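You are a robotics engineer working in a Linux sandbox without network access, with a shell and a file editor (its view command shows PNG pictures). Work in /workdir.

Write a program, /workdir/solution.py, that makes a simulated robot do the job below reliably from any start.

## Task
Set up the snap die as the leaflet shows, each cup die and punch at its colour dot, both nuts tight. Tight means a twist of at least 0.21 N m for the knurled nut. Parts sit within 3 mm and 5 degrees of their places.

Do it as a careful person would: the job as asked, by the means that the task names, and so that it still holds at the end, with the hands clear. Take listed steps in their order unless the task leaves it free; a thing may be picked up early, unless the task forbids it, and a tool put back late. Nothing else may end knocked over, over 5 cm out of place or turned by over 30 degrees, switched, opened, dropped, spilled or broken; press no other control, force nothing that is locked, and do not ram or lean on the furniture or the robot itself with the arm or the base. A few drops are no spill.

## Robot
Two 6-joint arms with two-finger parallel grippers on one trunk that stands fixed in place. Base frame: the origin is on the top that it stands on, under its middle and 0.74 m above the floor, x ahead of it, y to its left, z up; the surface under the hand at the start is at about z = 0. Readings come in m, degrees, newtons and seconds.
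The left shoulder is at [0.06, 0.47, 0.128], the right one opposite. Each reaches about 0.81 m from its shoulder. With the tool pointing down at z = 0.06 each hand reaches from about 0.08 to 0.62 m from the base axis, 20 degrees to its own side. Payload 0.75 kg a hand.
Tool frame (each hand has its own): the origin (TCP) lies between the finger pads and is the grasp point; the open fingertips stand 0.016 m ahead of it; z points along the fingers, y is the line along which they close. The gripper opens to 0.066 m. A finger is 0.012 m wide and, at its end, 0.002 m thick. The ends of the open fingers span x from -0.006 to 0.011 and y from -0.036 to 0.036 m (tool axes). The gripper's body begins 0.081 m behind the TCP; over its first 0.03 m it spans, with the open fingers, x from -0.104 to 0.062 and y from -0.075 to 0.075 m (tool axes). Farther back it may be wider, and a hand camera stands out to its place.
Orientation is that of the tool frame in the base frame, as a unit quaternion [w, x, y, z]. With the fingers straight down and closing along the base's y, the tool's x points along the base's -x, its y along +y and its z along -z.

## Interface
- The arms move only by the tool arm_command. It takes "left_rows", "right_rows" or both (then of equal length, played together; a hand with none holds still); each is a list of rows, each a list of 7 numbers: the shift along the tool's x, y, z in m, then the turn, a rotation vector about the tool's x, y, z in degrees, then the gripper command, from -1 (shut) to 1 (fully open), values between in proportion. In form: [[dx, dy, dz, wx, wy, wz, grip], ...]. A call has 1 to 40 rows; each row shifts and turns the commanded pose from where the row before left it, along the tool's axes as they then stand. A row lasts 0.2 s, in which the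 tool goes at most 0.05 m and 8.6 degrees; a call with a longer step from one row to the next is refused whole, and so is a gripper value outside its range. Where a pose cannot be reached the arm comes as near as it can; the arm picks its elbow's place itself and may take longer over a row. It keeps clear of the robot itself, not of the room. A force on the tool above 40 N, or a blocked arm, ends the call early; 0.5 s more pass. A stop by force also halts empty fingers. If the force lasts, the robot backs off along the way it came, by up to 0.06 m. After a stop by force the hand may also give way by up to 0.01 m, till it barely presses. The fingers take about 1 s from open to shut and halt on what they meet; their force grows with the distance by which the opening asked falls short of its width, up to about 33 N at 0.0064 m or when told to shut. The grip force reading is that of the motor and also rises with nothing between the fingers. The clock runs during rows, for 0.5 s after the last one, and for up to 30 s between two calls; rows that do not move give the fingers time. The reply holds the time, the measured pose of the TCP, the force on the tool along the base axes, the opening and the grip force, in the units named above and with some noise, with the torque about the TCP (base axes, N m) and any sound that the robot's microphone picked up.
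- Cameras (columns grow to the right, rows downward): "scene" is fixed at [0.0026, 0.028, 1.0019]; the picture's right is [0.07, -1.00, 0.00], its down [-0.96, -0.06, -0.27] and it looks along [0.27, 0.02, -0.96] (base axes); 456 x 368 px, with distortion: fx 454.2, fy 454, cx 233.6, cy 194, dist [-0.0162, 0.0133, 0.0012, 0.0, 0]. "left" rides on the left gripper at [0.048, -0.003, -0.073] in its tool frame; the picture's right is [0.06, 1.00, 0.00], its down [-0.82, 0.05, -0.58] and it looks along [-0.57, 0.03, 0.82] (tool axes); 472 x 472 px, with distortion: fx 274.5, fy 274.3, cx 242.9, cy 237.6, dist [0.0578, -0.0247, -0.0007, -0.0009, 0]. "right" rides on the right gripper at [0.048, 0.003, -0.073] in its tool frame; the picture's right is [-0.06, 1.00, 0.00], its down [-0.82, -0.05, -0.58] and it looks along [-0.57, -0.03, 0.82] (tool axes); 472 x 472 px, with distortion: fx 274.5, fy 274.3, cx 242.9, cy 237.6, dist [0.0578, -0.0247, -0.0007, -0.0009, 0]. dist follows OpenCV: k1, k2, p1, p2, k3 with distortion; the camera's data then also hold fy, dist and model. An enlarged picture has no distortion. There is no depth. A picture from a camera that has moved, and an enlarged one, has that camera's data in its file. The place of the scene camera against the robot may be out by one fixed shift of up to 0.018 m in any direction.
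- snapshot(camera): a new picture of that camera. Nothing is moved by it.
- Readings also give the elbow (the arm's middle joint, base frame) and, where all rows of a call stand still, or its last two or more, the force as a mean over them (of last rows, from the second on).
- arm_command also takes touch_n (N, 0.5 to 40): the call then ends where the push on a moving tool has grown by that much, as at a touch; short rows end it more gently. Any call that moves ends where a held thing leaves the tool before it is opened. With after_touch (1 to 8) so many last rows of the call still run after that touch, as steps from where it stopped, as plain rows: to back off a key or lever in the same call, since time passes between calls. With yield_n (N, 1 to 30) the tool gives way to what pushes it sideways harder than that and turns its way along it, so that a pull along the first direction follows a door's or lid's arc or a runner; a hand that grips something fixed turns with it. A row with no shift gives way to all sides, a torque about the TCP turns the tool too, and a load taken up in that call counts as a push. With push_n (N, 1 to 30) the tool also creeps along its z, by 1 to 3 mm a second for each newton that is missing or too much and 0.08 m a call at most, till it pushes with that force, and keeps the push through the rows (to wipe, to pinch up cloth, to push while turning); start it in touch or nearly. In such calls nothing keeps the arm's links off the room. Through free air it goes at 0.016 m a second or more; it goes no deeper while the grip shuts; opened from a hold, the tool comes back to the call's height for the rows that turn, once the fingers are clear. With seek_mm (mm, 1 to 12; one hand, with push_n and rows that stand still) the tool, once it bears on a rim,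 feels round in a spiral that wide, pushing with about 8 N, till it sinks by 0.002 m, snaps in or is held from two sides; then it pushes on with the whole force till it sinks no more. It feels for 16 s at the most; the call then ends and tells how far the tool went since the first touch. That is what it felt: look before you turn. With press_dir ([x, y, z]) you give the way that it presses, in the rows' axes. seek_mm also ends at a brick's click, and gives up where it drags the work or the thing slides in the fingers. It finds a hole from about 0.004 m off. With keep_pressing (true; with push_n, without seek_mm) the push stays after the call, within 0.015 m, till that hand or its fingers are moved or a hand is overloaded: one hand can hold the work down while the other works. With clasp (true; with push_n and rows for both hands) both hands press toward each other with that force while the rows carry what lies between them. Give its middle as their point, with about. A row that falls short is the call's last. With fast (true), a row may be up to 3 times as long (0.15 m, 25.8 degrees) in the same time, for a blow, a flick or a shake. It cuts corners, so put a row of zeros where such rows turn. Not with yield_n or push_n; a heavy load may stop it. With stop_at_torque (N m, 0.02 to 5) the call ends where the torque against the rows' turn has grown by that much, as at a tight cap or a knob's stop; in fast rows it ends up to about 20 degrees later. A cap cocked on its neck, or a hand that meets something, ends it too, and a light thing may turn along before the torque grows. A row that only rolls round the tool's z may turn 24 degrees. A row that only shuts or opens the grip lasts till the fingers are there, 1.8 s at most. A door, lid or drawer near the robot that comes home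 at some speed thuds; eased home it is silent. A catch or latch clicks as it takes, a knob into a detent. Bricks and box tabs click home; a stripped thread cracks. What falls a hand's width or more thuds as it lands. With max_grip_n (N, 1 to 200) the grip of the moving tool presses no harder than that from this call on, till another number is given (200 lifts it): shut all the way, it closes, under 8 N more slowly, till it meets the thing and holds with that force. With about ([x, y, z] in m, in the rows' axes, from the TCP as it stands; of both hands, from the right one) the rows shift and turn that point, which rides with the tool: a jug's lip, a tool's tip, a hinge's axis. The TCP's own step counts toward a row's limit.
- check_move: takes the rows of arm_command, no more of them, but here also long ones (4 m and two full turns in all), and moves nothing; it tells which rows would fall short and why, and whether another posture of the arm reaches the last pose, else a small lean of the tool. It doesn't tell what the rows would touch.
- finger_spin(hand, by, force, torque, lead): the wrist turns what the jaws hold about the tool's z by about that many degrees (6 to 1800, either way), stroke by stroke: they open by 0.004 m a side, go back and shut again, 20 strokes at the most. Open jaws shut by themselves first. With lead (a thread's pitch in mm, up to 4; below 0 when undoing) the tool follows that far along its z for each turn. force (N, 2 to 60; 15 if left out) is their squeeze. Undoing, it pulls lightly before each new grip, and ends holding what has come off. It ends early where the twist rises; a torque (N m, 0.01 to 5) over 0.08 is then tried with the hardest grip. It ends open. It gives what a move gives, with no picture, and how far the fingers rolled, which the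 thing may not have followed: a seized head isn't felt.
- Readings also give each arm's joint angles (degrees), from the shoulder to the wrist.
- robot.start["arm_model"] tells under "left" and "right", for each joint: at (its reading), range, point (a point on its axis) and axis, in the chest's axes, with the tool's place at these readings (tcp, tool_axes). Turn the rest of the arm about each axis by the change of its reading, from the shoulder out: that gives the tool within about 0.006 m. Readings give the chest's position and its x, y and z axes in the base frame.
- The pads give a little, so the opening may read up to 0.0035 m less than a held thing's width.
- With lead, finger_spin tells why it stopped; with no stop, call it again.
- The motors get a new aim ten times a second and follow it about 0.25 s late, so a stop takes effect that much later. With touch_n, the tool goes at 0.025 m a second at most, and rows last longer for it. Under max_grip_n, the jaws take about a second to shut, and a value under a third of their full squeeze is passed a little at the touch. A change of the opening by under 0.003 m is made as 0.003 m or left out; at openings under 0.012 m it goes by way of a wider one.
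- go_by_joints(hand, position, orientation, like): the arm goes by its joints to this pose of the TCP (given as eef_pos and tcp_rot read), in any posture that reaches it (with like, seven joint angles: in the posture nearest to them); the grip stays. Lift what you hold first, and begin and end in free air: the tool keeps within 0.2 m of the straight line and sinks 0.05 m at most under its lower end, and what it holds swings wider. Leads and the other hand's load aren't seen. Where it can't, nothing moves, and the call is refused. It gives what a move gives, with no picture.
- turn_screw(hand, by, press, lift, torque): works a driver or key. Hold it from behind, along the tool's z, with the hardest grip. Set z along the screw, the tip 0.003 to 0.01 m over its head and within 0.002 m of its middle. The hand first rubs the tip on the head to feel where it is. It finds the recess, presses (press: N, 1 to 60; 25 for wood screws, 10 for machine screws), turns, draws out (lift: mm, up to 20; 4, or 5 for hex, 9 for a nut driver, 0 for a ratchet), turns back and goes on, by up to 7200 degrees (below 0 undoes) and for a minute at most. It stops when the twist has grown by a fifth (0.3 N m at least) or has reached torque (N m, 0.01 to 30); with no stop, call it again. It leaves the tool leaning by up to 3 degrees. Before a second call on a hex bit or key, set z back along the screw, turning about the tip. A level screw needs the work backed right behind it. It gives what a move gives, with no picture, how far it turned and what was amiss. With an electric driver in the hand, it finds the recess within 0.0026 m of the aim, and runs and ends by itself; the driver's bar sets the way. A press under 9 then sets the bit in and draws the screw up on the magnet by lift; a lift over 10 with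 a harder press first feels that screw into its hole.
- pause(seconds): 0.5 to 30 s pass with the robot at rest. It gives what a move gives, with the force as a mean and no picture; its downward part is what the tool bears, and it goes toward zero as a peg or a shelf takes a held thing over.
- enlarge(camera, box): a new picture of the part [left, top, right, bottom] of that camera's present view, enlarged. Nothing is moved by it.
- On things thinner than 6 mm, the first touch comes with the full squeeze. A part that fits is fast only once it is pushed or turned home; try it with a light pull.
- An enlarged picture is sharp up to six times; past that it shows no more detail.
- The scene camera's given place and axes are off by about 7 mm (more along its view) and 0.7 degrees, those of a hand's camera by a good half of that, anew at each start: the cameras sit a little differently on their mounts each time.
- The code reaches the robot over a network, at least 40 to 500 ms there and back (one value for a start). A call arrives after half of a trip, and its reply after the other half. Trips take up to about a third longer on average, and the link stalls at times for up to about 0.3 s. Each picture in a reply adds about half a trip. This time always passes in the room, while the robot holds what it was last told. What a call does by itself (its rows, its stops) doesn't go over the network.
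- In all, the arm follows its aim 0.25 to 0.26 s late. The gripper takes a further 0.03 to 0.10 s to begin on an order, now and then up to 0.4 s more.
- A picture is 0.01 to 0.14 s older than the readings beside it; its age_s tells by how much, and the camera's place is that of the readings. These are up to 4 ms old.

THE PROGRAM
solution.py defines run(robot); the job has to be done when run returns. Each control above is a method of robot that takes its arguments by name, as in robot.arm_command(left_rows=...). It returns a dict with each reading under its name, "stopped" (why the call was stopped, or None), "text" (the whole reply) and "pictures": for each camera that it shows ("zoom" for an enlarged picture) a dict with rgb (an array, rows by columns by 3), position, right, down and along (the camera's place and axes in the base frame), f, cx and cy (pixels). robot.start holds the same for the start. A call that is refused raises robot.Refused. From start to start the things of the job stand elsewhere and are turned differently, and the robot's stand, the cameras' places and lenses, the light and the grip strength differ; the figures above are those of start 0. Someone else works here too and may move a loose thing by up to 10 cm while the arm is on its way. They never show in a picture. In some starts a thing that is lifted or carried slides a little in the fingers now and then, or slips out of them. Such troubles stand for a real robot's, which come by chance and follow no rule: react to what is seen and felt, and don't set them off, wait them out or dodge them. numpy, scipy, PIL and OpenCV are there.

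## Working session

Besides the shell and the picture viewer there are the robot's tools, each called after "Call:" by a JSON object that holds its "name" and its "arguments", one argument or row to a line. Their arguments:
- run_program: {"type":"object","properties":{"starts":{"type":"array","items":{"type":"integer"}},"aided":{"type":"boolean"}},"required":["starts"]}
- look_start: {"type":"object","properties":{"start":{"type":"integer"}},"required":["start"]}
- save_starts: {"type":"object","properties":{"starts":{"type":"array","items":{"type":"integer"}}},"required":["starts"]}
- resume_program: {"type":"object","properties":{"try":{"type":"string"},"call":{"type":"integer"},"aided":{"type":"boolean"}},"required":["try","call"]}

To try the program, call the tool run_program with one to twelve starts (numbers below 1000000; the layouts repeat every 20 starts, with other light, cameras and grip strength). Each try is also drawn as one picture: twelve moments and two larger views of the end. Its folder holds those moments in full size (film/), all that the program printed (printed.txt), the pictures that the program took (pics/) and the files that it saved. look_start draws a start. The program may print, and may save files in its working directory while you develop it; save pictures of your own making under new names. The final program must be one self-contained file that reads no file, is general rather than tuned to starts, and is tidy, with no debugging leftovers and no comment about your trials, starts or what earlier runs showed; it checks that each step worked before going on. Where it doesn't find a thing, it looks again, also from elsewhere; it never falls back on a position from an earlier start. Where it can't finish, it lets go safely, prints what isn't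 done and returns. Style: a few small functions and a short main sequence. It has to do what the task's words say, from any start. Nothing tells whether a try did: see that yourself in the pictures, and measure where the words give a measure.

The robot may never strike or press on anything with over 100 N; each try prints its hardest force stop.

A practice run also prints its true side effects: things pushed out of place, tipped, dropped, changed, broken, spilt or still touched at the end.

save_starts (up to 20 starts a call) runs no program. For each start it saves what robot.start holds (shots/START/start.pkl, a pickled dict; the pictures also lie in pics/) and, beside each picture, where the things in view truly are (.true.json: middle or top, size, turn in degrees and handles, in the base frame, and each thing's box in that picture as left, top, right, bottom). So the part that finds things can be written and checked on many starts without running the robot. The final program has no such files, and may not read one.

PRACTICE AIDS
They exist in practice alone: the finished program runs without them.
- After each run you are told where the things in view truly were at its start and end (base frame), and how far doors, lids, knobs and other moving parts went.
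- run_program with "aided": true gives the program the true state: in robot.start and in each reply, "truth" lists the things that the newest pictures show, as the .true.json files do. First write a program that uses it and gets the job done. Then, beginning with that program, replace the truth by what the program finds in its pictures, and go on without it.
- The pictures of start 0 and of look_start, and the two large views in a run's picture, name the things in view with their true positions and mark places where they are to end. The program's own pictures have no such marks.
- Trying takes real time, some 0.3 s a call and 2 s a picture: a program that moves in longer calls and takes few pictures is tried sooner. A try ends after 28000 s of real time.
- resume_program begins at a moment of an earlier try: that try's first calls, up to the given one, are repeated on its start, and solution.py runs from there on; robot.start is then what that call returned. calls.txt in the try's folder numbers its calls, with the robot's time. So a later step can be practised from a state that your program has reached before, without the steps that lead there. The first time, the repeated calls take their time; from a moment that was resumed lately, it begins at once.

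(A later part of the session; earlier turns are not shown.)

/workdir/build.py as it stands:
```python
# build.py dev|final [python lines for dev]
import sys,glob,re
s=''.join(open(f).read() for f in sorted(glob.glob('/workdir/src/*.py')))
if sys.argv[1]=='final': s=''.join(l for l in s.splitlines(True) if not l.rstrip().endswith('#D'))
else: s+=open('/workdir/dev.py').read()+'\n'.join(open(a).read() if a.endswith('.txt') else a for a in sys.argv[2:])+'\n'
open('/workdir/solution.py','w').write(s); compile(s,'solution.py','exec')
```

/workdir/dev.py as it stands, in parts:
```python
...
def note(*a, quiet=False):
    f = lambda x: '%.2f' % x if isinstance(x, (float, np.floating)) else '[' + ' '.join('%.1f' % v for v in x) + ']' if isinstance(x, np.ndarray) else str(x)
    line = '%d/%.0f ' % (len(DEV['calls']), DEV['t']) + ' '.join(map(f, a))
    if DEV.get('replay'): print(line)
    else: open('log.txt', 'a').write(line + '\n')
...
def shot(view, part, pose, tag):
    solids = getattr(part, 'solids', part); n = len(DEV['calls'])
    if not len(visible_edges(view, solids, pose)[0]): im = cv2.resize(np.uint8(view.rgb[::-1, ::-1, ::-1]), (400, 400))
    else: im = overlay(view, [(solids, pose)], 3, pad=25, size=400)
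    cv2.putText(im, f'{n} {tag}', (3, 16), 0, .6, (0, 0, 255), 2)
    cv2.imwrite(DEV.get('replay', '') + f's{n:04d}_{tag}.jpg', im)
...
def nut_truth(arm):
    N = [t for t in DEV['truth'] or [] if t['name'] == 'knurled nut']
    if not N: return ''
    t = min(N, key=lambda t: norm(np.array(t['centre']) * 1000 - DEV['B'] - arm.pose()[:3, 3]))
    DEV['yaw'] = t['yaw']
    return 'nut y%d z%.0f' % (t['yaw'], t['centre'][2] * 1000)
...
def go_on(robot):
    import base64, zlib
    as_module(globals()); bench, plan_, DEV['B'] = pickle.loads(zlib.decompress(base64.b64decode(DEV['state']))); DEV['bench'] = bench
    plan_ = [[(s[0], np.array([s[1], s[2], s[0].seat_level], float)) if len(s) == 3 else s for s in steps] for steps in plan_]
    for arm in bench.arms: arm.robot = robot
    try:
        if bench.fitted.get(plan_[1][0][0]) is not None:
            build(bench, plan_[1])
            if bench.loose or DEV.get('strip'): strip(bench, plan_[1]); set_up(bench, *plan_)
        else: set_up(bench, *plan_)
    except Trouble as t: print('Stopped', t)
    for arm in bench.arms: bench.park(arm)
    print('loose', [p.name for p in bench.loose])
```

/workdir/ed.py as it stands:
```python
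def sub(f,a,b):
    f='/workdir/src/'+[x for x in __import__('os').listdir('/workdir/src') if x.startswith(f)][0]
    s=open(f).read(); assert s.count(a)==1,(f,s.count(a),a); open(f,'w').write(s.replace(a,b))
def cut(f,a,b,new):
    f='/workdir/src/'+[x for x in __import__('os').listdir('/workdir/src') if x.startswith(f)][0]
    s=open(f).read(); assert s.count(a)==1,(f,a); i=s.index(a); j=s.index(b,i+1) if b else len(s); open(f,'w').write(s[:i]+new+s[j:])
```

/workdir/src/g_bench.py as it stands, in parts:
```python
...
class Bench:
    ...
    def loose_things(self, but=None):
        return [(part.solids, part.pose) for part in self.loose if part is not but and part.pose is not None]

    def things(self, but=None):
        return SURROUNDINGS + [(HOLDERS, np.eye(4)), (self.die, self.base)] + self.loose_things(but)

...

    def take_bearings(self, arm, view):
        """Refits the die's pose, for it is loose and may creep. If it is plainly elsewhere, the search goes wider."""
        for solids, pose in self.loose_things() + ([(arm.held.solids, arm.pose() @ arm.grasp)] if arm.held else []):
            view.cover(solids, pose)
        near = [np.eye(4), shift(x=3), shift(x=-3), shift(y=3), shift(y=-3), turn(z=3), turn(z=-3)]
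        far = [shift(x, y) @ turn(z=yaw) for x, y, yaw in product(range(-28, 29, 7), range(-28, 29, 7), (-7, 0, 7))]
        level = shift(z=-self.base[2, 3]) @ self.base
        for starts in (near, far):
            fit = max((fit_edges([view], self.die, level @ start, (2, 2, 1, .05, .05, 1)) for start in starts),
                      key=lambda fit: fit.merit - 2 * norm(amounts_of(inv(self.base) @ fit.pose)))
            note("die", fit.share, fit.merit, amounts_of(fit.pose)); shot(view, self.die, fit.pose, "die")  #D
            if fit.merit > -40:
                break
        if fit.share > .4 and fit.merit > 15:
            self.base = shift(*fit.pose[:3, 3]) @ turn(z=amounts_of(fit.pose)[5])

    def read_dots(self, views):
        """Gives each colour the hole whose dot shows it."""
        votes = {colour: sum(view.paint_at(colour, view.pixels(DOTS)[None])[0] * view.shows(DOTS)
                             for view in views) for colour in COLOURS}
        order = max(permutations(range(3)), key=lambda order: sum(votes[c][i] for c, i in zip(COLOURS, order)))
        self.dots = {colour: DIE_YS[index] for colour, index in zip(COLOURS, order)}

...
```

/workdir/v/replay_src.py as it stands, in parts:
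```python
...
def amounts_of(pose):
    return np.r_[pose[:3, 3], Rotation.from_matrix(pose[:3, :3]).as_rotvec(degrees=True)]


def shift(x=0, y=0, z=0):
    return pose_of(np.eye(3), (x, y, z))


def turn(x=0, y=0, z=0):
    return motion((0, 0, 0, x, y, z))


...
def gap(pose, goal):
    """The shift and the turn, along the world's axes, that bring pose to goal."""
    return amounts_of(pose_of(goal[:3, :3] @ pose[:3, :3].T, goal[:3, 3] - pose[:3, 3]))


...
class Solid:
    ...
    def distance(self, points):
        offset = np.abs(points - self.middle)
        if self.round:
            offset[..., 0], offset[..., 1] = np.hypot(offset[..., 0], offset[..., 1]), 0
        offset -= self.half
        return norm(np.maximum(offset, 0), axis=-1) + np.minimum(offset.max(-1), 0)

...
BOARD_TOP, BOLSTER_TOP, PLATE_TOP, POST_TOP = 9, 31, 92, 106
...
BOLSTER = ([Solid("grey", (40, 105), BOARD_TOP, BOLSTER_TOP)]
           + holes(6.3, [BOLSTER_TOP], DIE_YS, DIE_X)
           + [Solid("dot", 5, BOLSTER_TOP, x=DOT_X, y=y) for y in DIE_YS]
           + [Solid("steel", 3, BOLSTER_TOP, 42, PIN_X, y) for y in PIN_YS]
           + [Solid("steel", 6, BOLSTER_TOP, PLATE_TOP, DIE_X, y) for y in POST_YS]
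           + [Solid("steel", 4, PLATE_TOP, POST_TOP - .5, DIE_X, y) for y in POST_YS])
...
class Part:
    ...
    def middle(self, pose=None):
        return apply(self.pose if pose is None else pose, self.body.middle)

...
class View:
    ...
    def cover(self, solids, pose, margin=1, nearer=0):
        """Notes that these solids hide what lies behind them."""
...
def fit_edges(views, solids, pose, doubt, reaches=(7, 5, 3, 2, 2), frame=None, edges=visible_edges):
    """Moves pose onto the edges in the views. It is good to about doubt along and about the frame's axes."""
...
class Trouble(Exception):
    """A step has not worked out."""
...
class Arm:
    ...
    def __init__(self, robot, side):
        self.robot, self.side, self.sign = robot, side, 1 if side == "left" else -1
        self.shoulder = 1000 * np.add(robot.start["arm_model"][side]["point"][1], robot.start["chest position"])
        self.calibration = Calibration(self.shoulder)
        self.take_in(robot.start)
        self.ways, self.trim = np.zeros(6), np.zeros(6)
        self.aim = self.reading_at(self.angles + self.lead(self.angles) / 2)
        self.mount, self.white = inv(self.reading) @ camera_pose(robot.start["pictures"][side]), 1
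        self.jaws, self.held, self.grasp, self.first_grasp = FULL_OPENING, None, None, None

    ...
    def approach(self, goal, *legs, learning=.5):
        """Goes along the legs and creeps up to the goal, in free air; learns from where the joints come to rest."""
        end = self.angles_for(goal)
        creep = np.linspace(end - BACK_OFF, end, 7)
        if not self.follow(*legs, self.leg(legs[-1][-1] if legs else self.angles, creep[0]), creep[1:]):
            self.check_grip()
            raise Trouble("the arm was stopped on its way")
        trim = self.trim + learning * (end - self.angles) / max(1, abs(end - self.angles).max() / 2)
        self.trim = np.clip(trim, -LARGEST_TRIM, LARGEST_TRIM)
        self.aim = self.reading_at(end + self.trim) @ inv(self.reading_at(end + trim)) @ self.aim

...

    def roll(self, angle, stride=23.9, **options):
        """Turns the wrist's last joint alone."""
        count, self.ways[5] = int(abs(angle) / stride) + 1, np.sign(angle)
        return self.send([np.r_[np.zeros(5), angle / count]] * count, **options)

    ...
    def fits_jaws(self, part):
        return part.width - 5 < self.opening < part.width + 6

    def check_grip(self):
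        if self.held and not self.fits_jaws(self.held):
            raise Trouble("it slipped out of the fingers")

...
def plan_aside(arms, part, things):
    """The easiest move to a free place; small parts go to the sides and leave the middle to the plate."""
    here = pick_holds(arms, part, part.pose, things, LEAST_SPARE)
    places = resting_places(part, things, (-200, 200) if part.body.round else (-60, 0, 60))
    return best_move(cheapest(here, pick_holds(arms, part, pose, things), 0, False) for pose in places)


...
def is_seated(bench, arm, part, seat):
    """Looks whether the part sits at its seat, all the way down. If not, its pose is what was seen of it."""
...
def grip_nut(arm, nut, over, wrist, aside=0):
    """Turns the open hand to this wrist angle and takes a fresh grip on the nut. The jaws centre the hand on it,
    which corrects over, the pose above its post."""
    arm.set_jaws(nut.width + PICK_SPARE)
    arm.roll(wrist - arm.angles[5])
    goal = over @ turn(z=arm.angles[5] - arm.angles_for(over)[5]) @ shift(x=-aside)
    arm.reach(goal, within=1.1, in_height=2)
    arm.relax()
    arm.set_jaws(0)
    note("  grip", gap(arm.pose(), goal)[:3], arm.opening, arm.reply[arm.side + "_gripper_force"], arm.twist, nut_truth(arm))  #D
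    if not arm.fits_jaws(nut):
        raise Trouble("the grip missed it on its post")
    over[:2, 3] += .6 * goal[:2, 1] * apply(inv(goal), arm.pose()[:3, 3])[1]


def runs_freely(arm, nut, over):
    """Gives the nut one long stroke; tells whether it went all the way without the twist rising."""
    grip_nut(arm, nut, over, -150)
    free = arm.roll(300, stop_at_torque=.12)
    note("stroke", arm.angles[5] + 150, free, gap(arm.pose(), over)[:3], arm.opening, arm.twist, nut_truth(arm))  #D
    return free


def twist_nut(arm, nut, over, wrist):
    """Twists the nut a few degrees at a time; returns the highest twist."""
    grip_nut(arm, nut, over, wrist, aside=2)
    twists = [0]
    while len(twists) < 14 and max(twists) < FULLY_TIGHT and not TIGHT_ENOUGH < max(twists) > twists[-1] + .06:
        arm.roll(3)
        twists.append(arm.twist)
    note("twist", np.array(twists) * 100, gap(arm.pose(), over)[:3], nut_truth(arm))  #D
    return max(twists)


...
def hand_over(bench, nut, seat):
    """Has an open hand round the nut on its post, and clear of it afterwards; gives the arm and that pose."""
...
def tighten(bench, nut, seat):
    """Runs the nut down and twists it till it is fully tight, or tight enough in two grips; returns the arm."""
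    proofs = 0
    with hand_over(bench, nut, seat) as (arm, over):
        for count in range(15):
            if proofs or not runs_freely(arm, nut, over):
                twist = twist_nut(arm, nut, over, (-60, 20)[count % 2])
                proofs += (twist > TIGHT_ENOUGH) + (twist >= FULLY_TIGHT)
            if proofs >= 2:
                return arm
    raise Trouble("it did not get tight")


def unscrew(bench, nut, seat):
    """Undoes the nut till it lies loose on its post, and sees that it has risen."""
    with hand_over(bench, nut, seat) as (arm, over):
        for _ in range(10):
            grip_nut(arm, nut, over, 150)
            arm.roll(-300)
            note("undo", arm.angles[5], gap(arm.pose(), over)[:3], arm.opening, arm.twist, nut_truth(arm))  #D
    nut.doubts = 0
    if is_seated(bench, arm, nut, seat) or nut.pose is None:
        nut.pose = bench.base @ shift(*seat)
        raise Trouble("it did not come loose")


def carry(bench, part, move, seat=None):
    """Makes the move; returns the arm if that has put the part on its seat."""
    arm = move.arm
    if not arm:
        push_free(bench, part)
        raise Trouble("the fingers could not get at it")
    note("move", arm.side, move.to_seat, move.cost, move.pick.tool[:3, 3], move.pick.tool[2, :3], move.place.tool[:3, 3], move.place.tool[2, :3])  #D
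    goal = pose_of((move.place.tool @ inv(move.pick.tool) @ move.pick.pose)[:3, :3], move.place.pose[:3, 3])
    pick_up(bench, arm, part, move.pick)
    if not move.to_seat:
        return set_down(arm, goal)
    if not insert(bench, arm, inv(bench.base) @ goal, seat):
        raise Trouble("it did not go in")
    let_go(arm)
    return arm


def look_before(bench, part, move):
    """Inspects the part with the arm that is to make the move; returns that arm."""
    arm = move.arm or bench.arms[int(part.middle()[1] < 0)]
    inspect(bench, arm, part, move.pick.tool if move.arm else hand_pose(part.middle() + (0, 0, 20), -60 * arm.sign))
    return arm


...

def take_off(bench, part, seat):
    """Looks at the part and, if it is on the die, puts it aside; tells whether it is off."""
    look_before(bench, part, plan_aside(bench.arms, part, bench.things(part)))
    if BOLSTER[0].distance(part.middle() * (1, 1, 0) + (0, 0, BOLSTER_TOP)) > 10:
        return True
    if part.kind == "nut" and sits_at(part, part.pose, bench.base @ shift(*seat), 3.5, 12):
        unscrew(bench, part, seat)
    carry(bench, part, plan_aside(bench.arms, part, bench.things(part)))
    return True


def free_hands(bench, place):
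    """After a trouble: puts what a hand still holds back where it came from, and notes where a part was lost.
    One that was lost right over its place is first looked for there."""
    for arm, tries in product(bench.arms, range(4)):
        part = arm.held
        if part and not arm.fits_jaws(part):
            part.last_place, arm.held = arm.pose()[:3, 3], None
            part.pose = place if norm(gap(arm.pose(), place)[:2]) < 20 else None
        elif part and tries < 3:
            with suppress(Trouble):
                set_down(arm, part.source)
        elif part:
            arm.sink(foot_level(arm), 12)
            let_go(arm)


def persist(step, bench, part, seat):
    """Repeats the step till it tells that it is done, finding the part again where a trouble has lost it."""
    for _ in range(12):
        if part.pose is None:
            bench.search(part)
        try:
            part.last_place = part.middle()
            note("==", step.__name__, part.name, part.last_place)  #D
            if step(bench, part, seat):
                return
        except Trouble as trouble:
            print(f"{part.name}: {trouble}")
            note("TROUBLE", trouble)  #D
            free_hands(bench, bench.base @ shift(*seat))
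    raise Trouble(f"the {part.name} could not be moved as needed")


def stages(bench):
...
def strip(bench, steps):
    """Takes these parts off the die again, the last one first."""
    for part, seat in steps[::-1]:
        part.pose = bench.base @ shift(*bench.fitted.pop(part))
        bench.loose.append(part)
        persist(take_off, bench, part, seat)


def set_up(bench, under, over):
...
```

View /workdir/v/a.png

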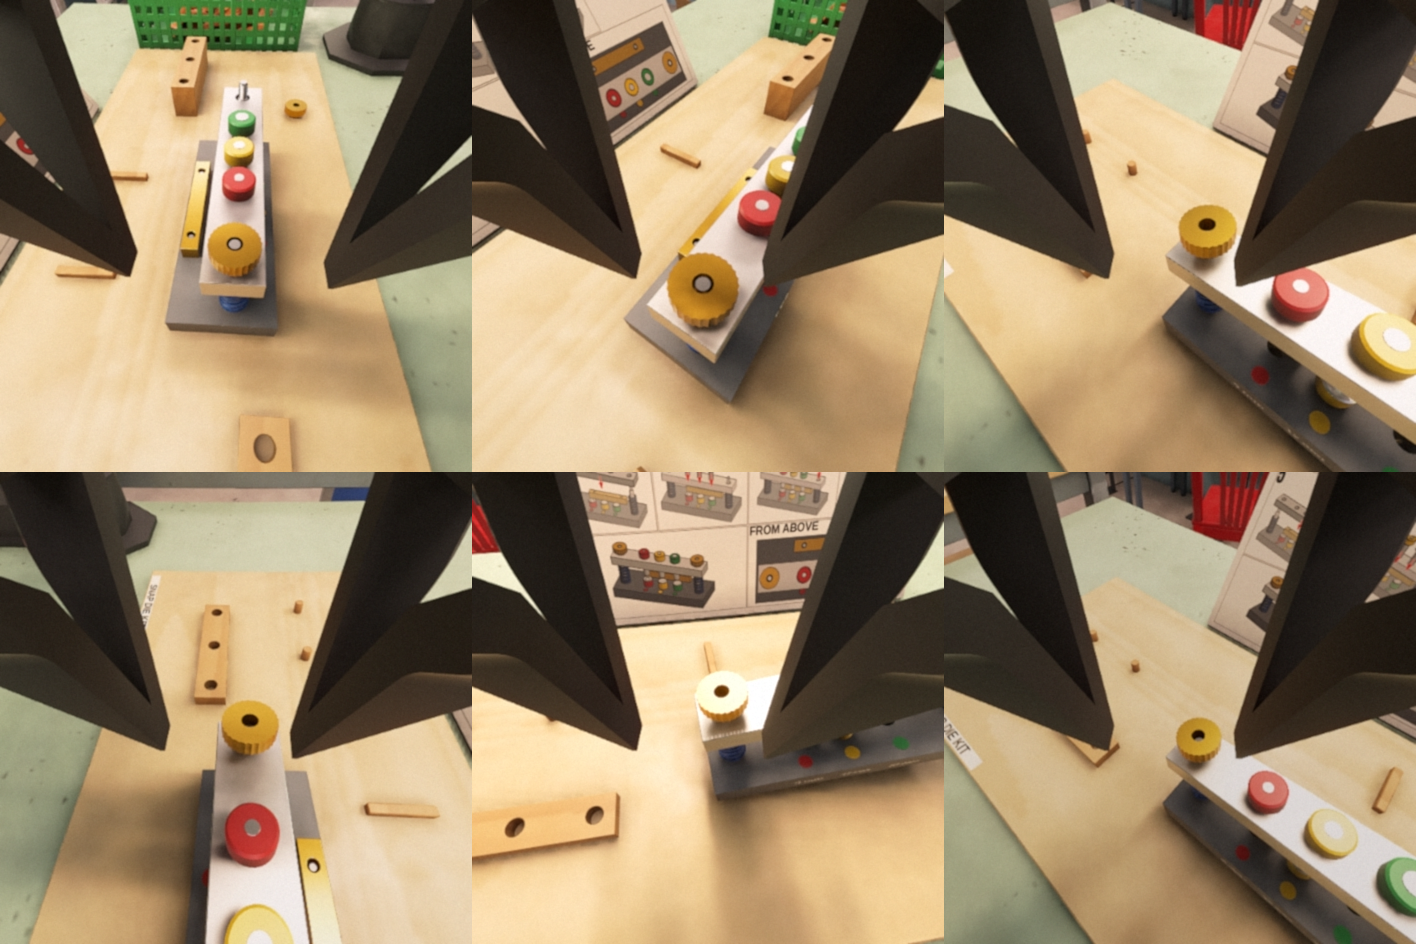

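```bash
cd /workdir && python - <<'E'
from ed import *
cut('g','    def take_bearings(self, arm, view):','    def read_dots','''    def fit_die(self, view, starts):
        level = shift(z=-self.base[2, 3]) @ self.base
        fit = max((fit_edges([view], self.die, level @ start, (2, 2, 1, .05, .05, 1)) for start in starts),
                  key=lambda fit: fit.merit - 2 * norm(amounts_of(inv(self.base) @ fit.pose)))
        note("die", fit.share, fit.merit, amounts_of(fit.pose)); shot(view, self.die, fit.pose, "die")  #D
        return fit

    def take_bearings(self, arm, view):
        """Refits the die's pose, for it is loose and may creep. If it is plainly elsewhere, the search goes wider."""
        for solids, pose in self.loose_things() + ([(arm.held.solids, arm.pose() @ arm.grasp)] if arm.held else []):
            view.cover(solids, pose)
        fit = self.fit_die(view, [np.eye(4), shift(x=3), shift(x=-3), shift(y=3), shift(y=-3), turn(z=3), turn(z=-3)])
        astray, steps = fit.share < .2 and fit.merit < -30, range(-28, 29, 7)
        if astray:
            fit = self.fit_die(view, [shift(x, y) @ turn(z=yaw) for x, y, yaw in product(steps, steps, (-7, 0, 7))])
        if fit.share > .4 and fit.merit > 15:
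            self.base = shift(*fit.pose[:3, 3]) @ turn(z=amounts_of(fit.pose)[5])
        elif astray:
            raise Trouble("the die is not where it was")

''')
cut('h','def runs_freely(arm, nut, over):','def twist_nut','''def runs_freely(arm, nut, over, way):
    """Gives the nut one long stroke, down (1) or up (-1); tells whether the twist stayed low all the way."""
    grip_nut(arm, nut, over, -150 * way)
    free = arm.roll(300 * way, stop_at_torque=.12)
    note("stroke", arm.angles[5] * way + 150, free, gap(arm.pose(), over)[:3], arm.opening, arm.twist, nut_truth(arm))  #D
    if not arm.fits_jaws(nut) or norm(gap(arm.pose(), over)[:2]) > 6:
        raise Trouble("the fingers rolled off it")
    return free


''')
sub('h','not runs_freely(arm, nut, over):','not runs_freely(arm, nut, over, 1):')
cut('h','def unscrew(bench, nut, seat):','def carry(','''def unscrew(bench, nut, seat):
    """Breaks the nut loose and runs it off its thread; tells whether it is seen to have risen."""
    with hand_over(bench, nut, seat) as (arm, over):
        grip_nut(arm, nut, over, 40, aside=2)
        arm.roll(-45, 3)
        note("eased", gap(arm.pose(), over)[:3], arm.opening, arm.twist, nut_truth(arm))  #D
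        if not all(runs_freely(arm, nut, over, -1) for _ in range(10)):
            raise Trouble("it did not come loose")
    nut.doubts = 0
    risen = not is_seated(bench, arm, nut, seat) and nut.pose is not None
    nut.pose = bench.base @ shift(*seat) @ shift(z=7 * risen)
    return risen


''')
cut('h','def take_off(bench, part, seat):','def free_hands','''def take_off(bench, part, _):
    """Looks at the part and, if it is on the die, puts it aside; tells whether it is off."""
    look_before(bench, part, plan_aside(bench.arms, part, bench.things(part)))
    if BOLSTER[0].distance(part.middle() * (1, 1, 0) + (0, 0, BOLSTER_TOP)) < 10:
        carry(bench, part, plan_aside(bench.arms, part, bench.things(part)))
    return True


''')
sub('h','''        bench.loose.append(part)
        persist(take_off''','''        bench.loose.append(part)
        if part.kind == "nut":
            persist(unscrew, bench, part, seat)
        persist(take_off''')
sub('h','''            free_hands(bench, bench.base @ shift(*seat))
    raise''','''            free_hands(bench, bench.base @ shift(*seat))
            if sum(arm.knocks for arm in bench.arms) > 3:
                break
    raise''')
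sub('e','''            self.check_grip()
            raise Trouble("the arm was stopped on its way")''','''            self.check_grip()
            self.knocks += 1
            raise Trouble("the arm was stopped on its way")''')
sub('e','self.ways, self.trim = np.zeros(6), np.zeros(6)','self.ways, self.trim, self.knocks = np.zeros(6), np.zeros(6), 0')
sub('e','''    def roll(self, angle, stride=23.9, **options):''','''    def roll(self, angle, stride, **options):''')
sub('h','arm.roll(wrist - arm.angles[5])','arm.roll(wrist - arm.angles[5], 23.9)')
sub('h','arm.roll(300 * way, stop_at_torque=.12)','arm.roll(300 * way, 8, stop_at_torque=.12)')
sub('h','        arm.roll(3)\n','        arm.roll(3, 8)\n')
s=open('dev.py').read()
s=s.replace("for arm in bench.arms: arm.robot = robot\n","for arm in bench.arms: arm.robot = robot; arm.knocks = 0\n"); open('dev.py','w').write(s)
E
grep -n 'roll(' src/*.py | cut -c1-120; python build.py dev state_039_start1015_468.txt
```

```text
src/a_shapes.py:111:            lines = [(np.roll((0, a, b), axis) * self.half, axis)
src/b_view.py:168:    steps = np.array([middle - np.roll(soft, (round(9 * np.cos(a)), round(9 * np.sin(a))), (0, 1))
src/b_view.py:185:        score = sum(np.roll(spots, -cell, (0, 1)) for spots, cell in zip([hole] * 3 + [dot] * 3, cells
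src/e_arm.py:58:        axes = Rotation.from_quat(np.roll(reply[f"{self.side}_tcp_rot"], -1)).as_matrix()
src/e_arm.py:191:    def roll(self, angle, stride, **options):
src/h_job.py:221:    arm.roll(wrist - arm.angles[5], 23.9)
src/h_job.py:235:    free = arm.roll(300 * way, 8, stop_at_torque=.12)
src/h_job.py:247:        arm.roll(3, 8)
src/h_job.py:288:        arm.roll(-45, 3)
```

Call:
{"name": "resume_program", "arguments": {
  "try": "039_start1015",
  "call": 468,
  "aided": true
}}

```text
start 1015: the program ran to its end; ended at 2522 s after 590 calls; force stops 0; side effects: none; picture: runs/041_start1015/film.png
truly, at the start (base frame, m): cup die middle [0.285, 0.18, 0.024], turned -90.0 degrees; snap punch middle [0.352, -0.334, 0.034], turned -19.0 degrees; cup die middle [0.218, 0.151, 0.022], turned 169.0 degrees; snap punch middle [0.41, -0.137, 0.034], turned -86.0 degrees; cup die middle [0.253, 0.323, 0.022], turned -62.0 degrees; snap punch middle [0.439, -0.285, 0.034], turned -72.0 degrees; die spring middle [0.436, 0.268, 0.032], turned -109.0 degrees; die spring middle [0.349, 0.145, 0.032], turned 65.0 degrees; edge guide middle [0.204, -0.113, 0.016], turned 144.0 degrees; punch plate middle [0.474, 0.042, 0.021], turned -88.0 degrees; knurled nut middle [0.263, -0.19, 0.016], turned -25.0 degrees; knurled nut middle [0.236, -0.24, 0.016], turned -167.0 degrees; die bolster middle [0.315, -0.045, 0.057], turned -90.0 degrees; snap die kit board middle [0.345, -0.045, 0.025], turned -90.0 degrees; snap die leaflet middle [0.612, -0.045, 0.133], turned -90.0 degrees
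truly, at the end (base frame, m): cup die middle [0.307, -0.012, 0.033], turned -63.0 degrees; snap punch middle [0.308, -0.011, 0.079], turned 70.0 degrees; cup die middle [0.307, -0.045, 0.033], turned 165.0 degrees; snap punch middle [0.308, -0.045, 0.079], turned 72.0 degrees; cup die middle [0.307, -0.08, 0.033], turned 15.0 degrees; snap punch middle [0.308, -0.08, 0.079], turned -65.0 degrees; die spring middle [0.307, 0.04, 0.053], turned -131.0 degrees; die spring middle [0.308, -0.131, 0.053], turned 43.0 degrees; edge guide middle [0.344, -0.045, 0.038], turned 90.0 degrees; punch plate middle [0.308, -0.045, 0.084], turned -90.0 degrees; knurled nut middle [0.307, 0.039, 0.099], turned 171.0 degrees; knurled nut middle [0.308, -0.131, 0.099], turned -160.0 degrees; orange t-shirt middle [0.351, -0.568, 0.038], its own corners (two of the hem, then the upper outer ends) [[0.359, -0.648, 0.006], [0.347, -0.577, 0.005], [0.449, -0.519, 0.005], [0.275, -0.623, 0.005]], the middle of its top edge [0.375, -0.481, 0.012], 20% lying open; pressing basket middle [0.36, -0.572, 0.05], turned 0.0 degrees; die bolster middle [0.316, -0.046, 0.057], turned -90.0 degrees; snap die kit board middle [0.345, -0.045, 0.025], turned -90.0 degrees
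nut: it did not come loose
green punch: it slipped out of the fingers
yellow punch: it slipped out of the fingers
yellow punch: it slipped out of the fingers
loose []
```

```bash
cd /workdir; grep -vE ' reach | ways | die ' runs/041_start1015/log.txt | grep -E '==|TROUBLE|!!|eased|stroke|twist|move|lifted|check|find|seated' | cut -c1-150 | awk 'NR<=125'
```

```text
0/1057 !! cup [-2.0 26.0 44.0 2.0]
5/1066 check edge guide [0.0 0.0] [0.0 0.0] E(-0.8 -0.7 0.7) t0:0
5/1066 check yellow punch [41.2 100.0] [70.7 100.0] E(-0.8 -0.7 -0.3) t0:0
5/1066 check green punch [39.8 100.0] [83.3 100.0] E(0.2 0.3 -0.3) t0:0
5/1066 check red punch [83.6 100.0] [82.3 100.0] E(0.2 -0.7 -2.3) t0:2
5/1066 == unscrew nut [-7.7 -85.7 102.2]
16/1092 eased [-1.0 -2.1 -0.6] 26.80 -0.09 nut y169 z99
22/1109 stroke 300.53 True [-0.7 0.0 -0.2] 26.80 -0.03 nut y101 z100
28/1128 stroke 300.19 True [-1.7 -0.5 -1.0] 26.80 -0.02 nut y29 z101
35/1148 stroke 300.29 True [-0.1 0.3 -0.6] 27.60 -0.01 nut y-34 z102
43/1171 stroke 300.90 True [0.2 0.5 -1.6] 27.80 -0.02 nut y-96 z103
49/1190 stroke 300.42 True [-0.6 0.0 -0.7] 26.80 -0.02 nut y-156 z104
55/1208 stroke 299.65 True [-1.0 -0.3 -1.0] 26.80 -0.02 nut y136 z105
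61/1228 stroke 300.42 True [-1.8 -0.7 -0.5] 26.80 -0.01 nut y66 z106
67/1245 stroke 300.41 True [0.5 0.2 -0.6] 27.60 -0.01 nut y6 z107
72/1260 stroke 299.30 True [0.2 0.2 -1.3] 27.60 0.01 nut y-55 z107
78/1277 stroke 299.85 True [0.3 0.0 -0.1] 26.80 0.00 nut y-116 z108
82/1282 seated 0.84 0.93 [-0.7 0.1 7.1 -0.0 -0.8 -0.0] E(0.8 0.0 -6.0) t0:0
85/1295 seated 0.88 0.96 [-0.8 -0.3 6.3 0.4 -0.5 -0.0] E(0.8 0.4 -6.3) t0:0
85/1295 == take_off nut [-7.2 -84.6 109.2]
87/1300 move right False 0.02 [-6.7 -87.7 117.9] [0.0 0.0 -1.0] [-79.5 -203.0 28.5] [-0.0 0.0 -1.0]
93/1311 lifted 27.80 [3.2 0.0 19.9]
100/1325 == unscrew nut [-7.1 85.4 102.2]
111/1350 eased [-0.7 0.9 -1.4] 26.80 -0.31 nut y123 z99
117/1359 stroke 7.71 False [0.3 -0.3 -1.9] 26.80 0.34 nut y124 z99
119/1361 TROUBLE it did not come loose
119/1361 == unscrew nut [-7.1 85.4 102.2]
131/1389 eased [-1.3 2.0 -2.0] 26.80 -0.06 nut y162 z99
137/1405 stroke 300.06 True [-0.2 1.1 -1.5] 26.80 -0.03 nut y93 z100
143/1422 stroke 299.80 True [-0.0 0.4 -0.6] 27.80 -0.02 nut y31 z101
148/1436 stroke 298.99 True [-0.1 0.1 -3.3] 27.60 -0.04 nut y-29 z102
154/1453 stroke 299.53 True [-0.2 1.1 -0.9] 26.80 -0.02 nut y-90 z103
159/1470 stroke 299.53 True [-0.5 2.5 -4.5] 26.80 -0.02 nut y-159 z104
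166/1490 stroke 299.24 True [-0.2 -1.0 -2.9] 27.80 -0.03 nut y139 z105
174/1512 stroke 299.45 True [-0.3 1.5 -6.0] 27.60 -0.04 nut y79 z106
180/1530 stroke 299.92 True [-0.4 1.3 -1.2] 26.80 -0.02 nut y18 z107
186/1547 stroke 299.77 True [-0.7 0.5 -2.6] 27.60 0.01 nut y-42 z108
192/1564 stroke 299.81 True [-0.7 -0.1 0.2] 27.60 -0.01 nut y-105 z107
196/1570 seated 0.69 0.82 [-0.2 0.5 6.8 -0.6 -0.0 0.0] E(-0.2 -0.2 -6.2) t0:0
199/1582 seated 0.82 0.90 [-0.6 0.3 6.4 -0.6 -1.0 0.0] E(-0.1 0.0 -6.5) t0:0
199/1582 == take_off nut [-7.1 84.0 109.0]
201/1587 move left False 0.09 [-12.0 84.1 118.0] [0.0 0.0 -1.0] [-103.0 200.5 28.5] [-0.0 0.0 -1.0]
208/1601 lifted 26.80 [2.4 -0.0 21.5]
214/1613 == take_off red punch [-7.2 33.0 98.4]
218/1634 move left False 3.55 [-8.4 40.0 110.3] [-0.6 0.0 -0.8] [70.4 171.7 65.3] [-0.6 0.0 -0.8]
227/1662 lifted 20.60 [30.7 0.0 47.9]
233/1674 == take_off green punch [-7.3 -35.0 98.4]
237/1691 move right False 4.66 [-7.8 -32.7 108.2] [-0.0 -0.0 -1.0] [-60.0 -242.0 63.0] [-0.0 0.0 -1.0]
243/1707 lifted 0.00 [3.0 -0.0 54.8]
243/1707 TROUBLE it slipped out of the fingers
243/1707 == take_off green punch [-7.3 -35.0 98.4]
245/1716 move right False 4.72 [-7.9 -32.1 108.0] [-0.0 -0.0 -1.0] [-60.0 -242.0 63.0] [-0.0 0.0 -1.0]
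251/1732 lifted 20.60 [3.2 0.0 56.1]
257/1744 == take_off yellow punch [-7.2 -1.0 98.4]
260/1756 move right False 1.66 [-7.3 -2.6 109.2] [-0.1 0.0 -1.0] [-60.0 -153.6 63.9] [-0.1 0.0 -1.0]
267/1778 lifted 20.60 [8.2 -0.0 55.8]
273/1792 == take_off punch plate [-7.2 -1.0 84.5]
276/1799 move right False 0.02 [-7.7 2.4 96.3] [0.0 0.0 -1.0] [-100.0 -12.0 29.0] [-0.0 0.0 -1.0]
282/1811 lifted 35.80 [3.0 0.0 21.7]
290/1830 move right True 0.33 [-1.1 27.1 60.4] [-0.1 0.0 -1.0] [-7.2 34.4 52.9] [-0.1 0.0 -1.0]
296/1846 lifted 18.40 [5.4 -0.0 30.3]
306/1864 seated 0.79 0.93 [-0.2 0.2 -1.3 -0.2 -0.2 -0.0] E(0.1 -0.3 0.8) t0:0
312/1880 check spring [10.9 4.5] [87.0 94.1] E(-0.1 -1.0 -0.5) t0:0
312/1880 check spring [88.3 94.3] [0.0 0.3] E(0.3 0.0 -0.5) t0:0
312/1880 check edge guide [61.6 100.0] [80.9 100.0] E(-0.4 0.3 0.0) t0:0
312/1880 == put_on punch plate [-99.4 -14.6 16.7]
315/1892 move right True 0.04 [-99.5 -11.8 28.7] [0.0 0.0 -1.0] [-7.4 2.0 99.0] [-0.0 0.0 -1.0]
321/1904 lifted 35.80 [3.3 -0.0 21.4]
332/1923 seated 0.82 0.75 [-0.5 -0.0 0.0 -0.1 -0.4 -0.1] E(0.0 0.5 -0.2) t0:0
332/1923 == put_on yellow punch [-60.9 -153.8 53.2]
334/1930 move right True 0.36 [-61.3 -152.6 63.0] [0.0 -0.0 -1.0] [-8.5 2.1 111.8] [-0.0 0.0 -1.0]
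341/1944 lifted 20.60 [2.5 0.0 54.5]
342/1945 TROUBLE it slipped out of the fingers
348/1962 find yellow punch 0.63 E(-0.3 -0.3 0.8) t1:0
348/1962 == put_on yellow punch [-60.6 -154.0 54.7]
350/1969 move right True 0.36 [-60.2 -151.9 63.0] [0.0 -0.0 -1.0] [-7.0 2.5 111.8] [-0.0 0.0 -1.0]
356/1981 lifted 20.60 [3.7 0.0 55.8]
357/1984 TROUBLE it slipped out of the fingers
363/2001 find yellow punch 0.97 E(1.4 0.5 1.5) t4:0
363/2001 == put_on yellow punch [-57.9 -153.2 55.4]
365/2009 move right True 0.35 [-59.9 -152.4 62.9] [-0.0 0.0 -1.0] [-9.6 1.0 111.8] [-0.0 0.0 -1.0]
371/2022 lifted 20.60 [4.0 0.0 56.0]
380/2038 seated 0.77 0.91 [0.2 0.0 1.8 0.1 0.7 0.0] E(-0.0 -0.2 -0.7) t0:0
380/2038 == put_on green punch [-60.1 -244.1 52.8]
382/2045 move right True 0.27 [-61.6 -242.6 62.8] [-0.0 -0.0 -1.0] [-9.3 -32.3 112.3] [-0.0 0.0 -1.0]
388/2057 lifted 20.40 [3.0 0.0 55.1]
397/2073 seated 0.71 0.86 [-0.0 -0.2 0.7 0.6 0.2 0.0] E(-0.0 0.4 -0.2) t0:0
397/2073 == put_on red punch [76.1 168.0 54.1]
400/2087 move left True 0.70 [74.6 168.3 64.4] [-0.3 0.0 -1.0] [-7.4 33.5 114.5] [-0.3 0.0 -1.0]
407/2100 lifted 20.60 [15.1 0.0 54.3]
416/2116 seated 0.60 0.76 [0.2 0.1 -0.3 -0.3 0.4 0.0] E(-0.2 -0.8 -0.5) t0:0
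416/2116 == put_on nut [-100.3 199.8 17.0]
418/2122 move left True 0.08 [-99.0 199.7 28.2] [0.0 0.0 -1.0] [-5.8 81.6 117.0] [-0.0 0.0 -1.0]
424/2133 lifted 27.80 [2.5 0.0 20.9]
443/2175 stroke 300.70 True [-0.0 -0.0 -0.7] 26.80 0.00 nut y-63 z106
448/2190 stroke 299.93 True [-0.9 0.5 -0.9] 26.80 0.06 nut y5 z105
453/2206 stroke 299.72 True [-1.4 0.7 -1.2] 26.80 0.07 nut y75 z104
459/2223 stroke 299.20 True [-0.4 -0.1 1.3] 27.80 0.04 nut y136 z103
464/2237 stroke 299.77 True [-0.5 0.4 -0.3] 26.80 0.05 nut y-168 z101
469/2252 stroke 299.90 True [-0.8 0.5 -0.6] 26.80 0.06 nut y-102 z100
475/2269 stroke 298.42 True [0.5 -0.2 0.4] 27.80 0.04 nut y-40 z99
480/2280 stroke 141.17 False [0.1 -0.3 -0.1] 27.80 -0.18 nut y178 z99
491/2297 twist [0.0 32.0 34.0 44.0] [-0.2 3.0 0.7] nut y171 z99
495/2302 seated 0.68 0.78 [-0.1 -0.5 -0.6 0.6 0.0 0.0] E(0.6 0.4 0.0) t0:0
495/2302 == put_on nut [-80.2 -199.7 17.4]
498/2312 move right True 0.00 [-77.7 -197.7 28.5] [-0.0 -0.0 -1.0] [-4.4 -84.1 116.5] [-0.0 0.0 -1.0]
504/2323 lifted 27.80 [3.9 -0.0 21.0]
520/2357 stroke 299.33 True [0.3 0.3 0.8] 27.80 0.07 nut y-73 z105
525/2372 stroke 300.15 True [0.8 -0.8 0.0] 27.20 0.07 nut y-14 z104
532/2392 stroke 299.76 True [0.5 -0.2 2.2] 26.80 0.04 nut y49 z103
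540/2413 stroke 300.53 True [0.7 -0.3 1.3] 27.80 0.05 nut y110 z102
545/2430 stroke 300.27 True [0.8 0.1 1.1] 27.60 0.01 nut y170 z101
551/2447 stroke 298.93 True [0.6 -0.4 0.1] 26.80 0.03 nut y-128 z100
556/2464 stroke 300.12 True [0.6 -1.2 -0.2] 26.80 0.06 nut y-61 z99
562/2476 stroke 89.19 False [0.4 1.0 0.6] 27.80 -0.16 nut y-150 z99
577/2497 twist [0.0 5.0 10.0 20.0 26.0 32.0 34.0 42.0] [-1.2 -0.4 -0.0] nut y-160 z99
581/2502 seated 0.78 0.13 [-0.2 -0.4 0.6 0.3 -0.3 0.0] E(-0.6 0.8 -0.2) t0:0
586/2516 check edge guide [0.0 0.0] [0.0 0.0] E(-0.7 -0.7 1.0) t0:0
586/2516 check yellow punch [42.2 100.0] [70.6 100.0] E(-0.7 -0.7 0.0) t0:0
586/2516 check green punch [40.0 100.0] [84.6 100.0] E(-0.7 0.3 0.0) t0:0
586/2516 check red punch [84.3 100.0] [81.5 100.0] E(-0.8 -0.7 0.0) t0:0
```

```bash
cd /workdir && rm -rf src_042 && cp -r src src_042 && python build.py dev
```

```text
(no output)
```

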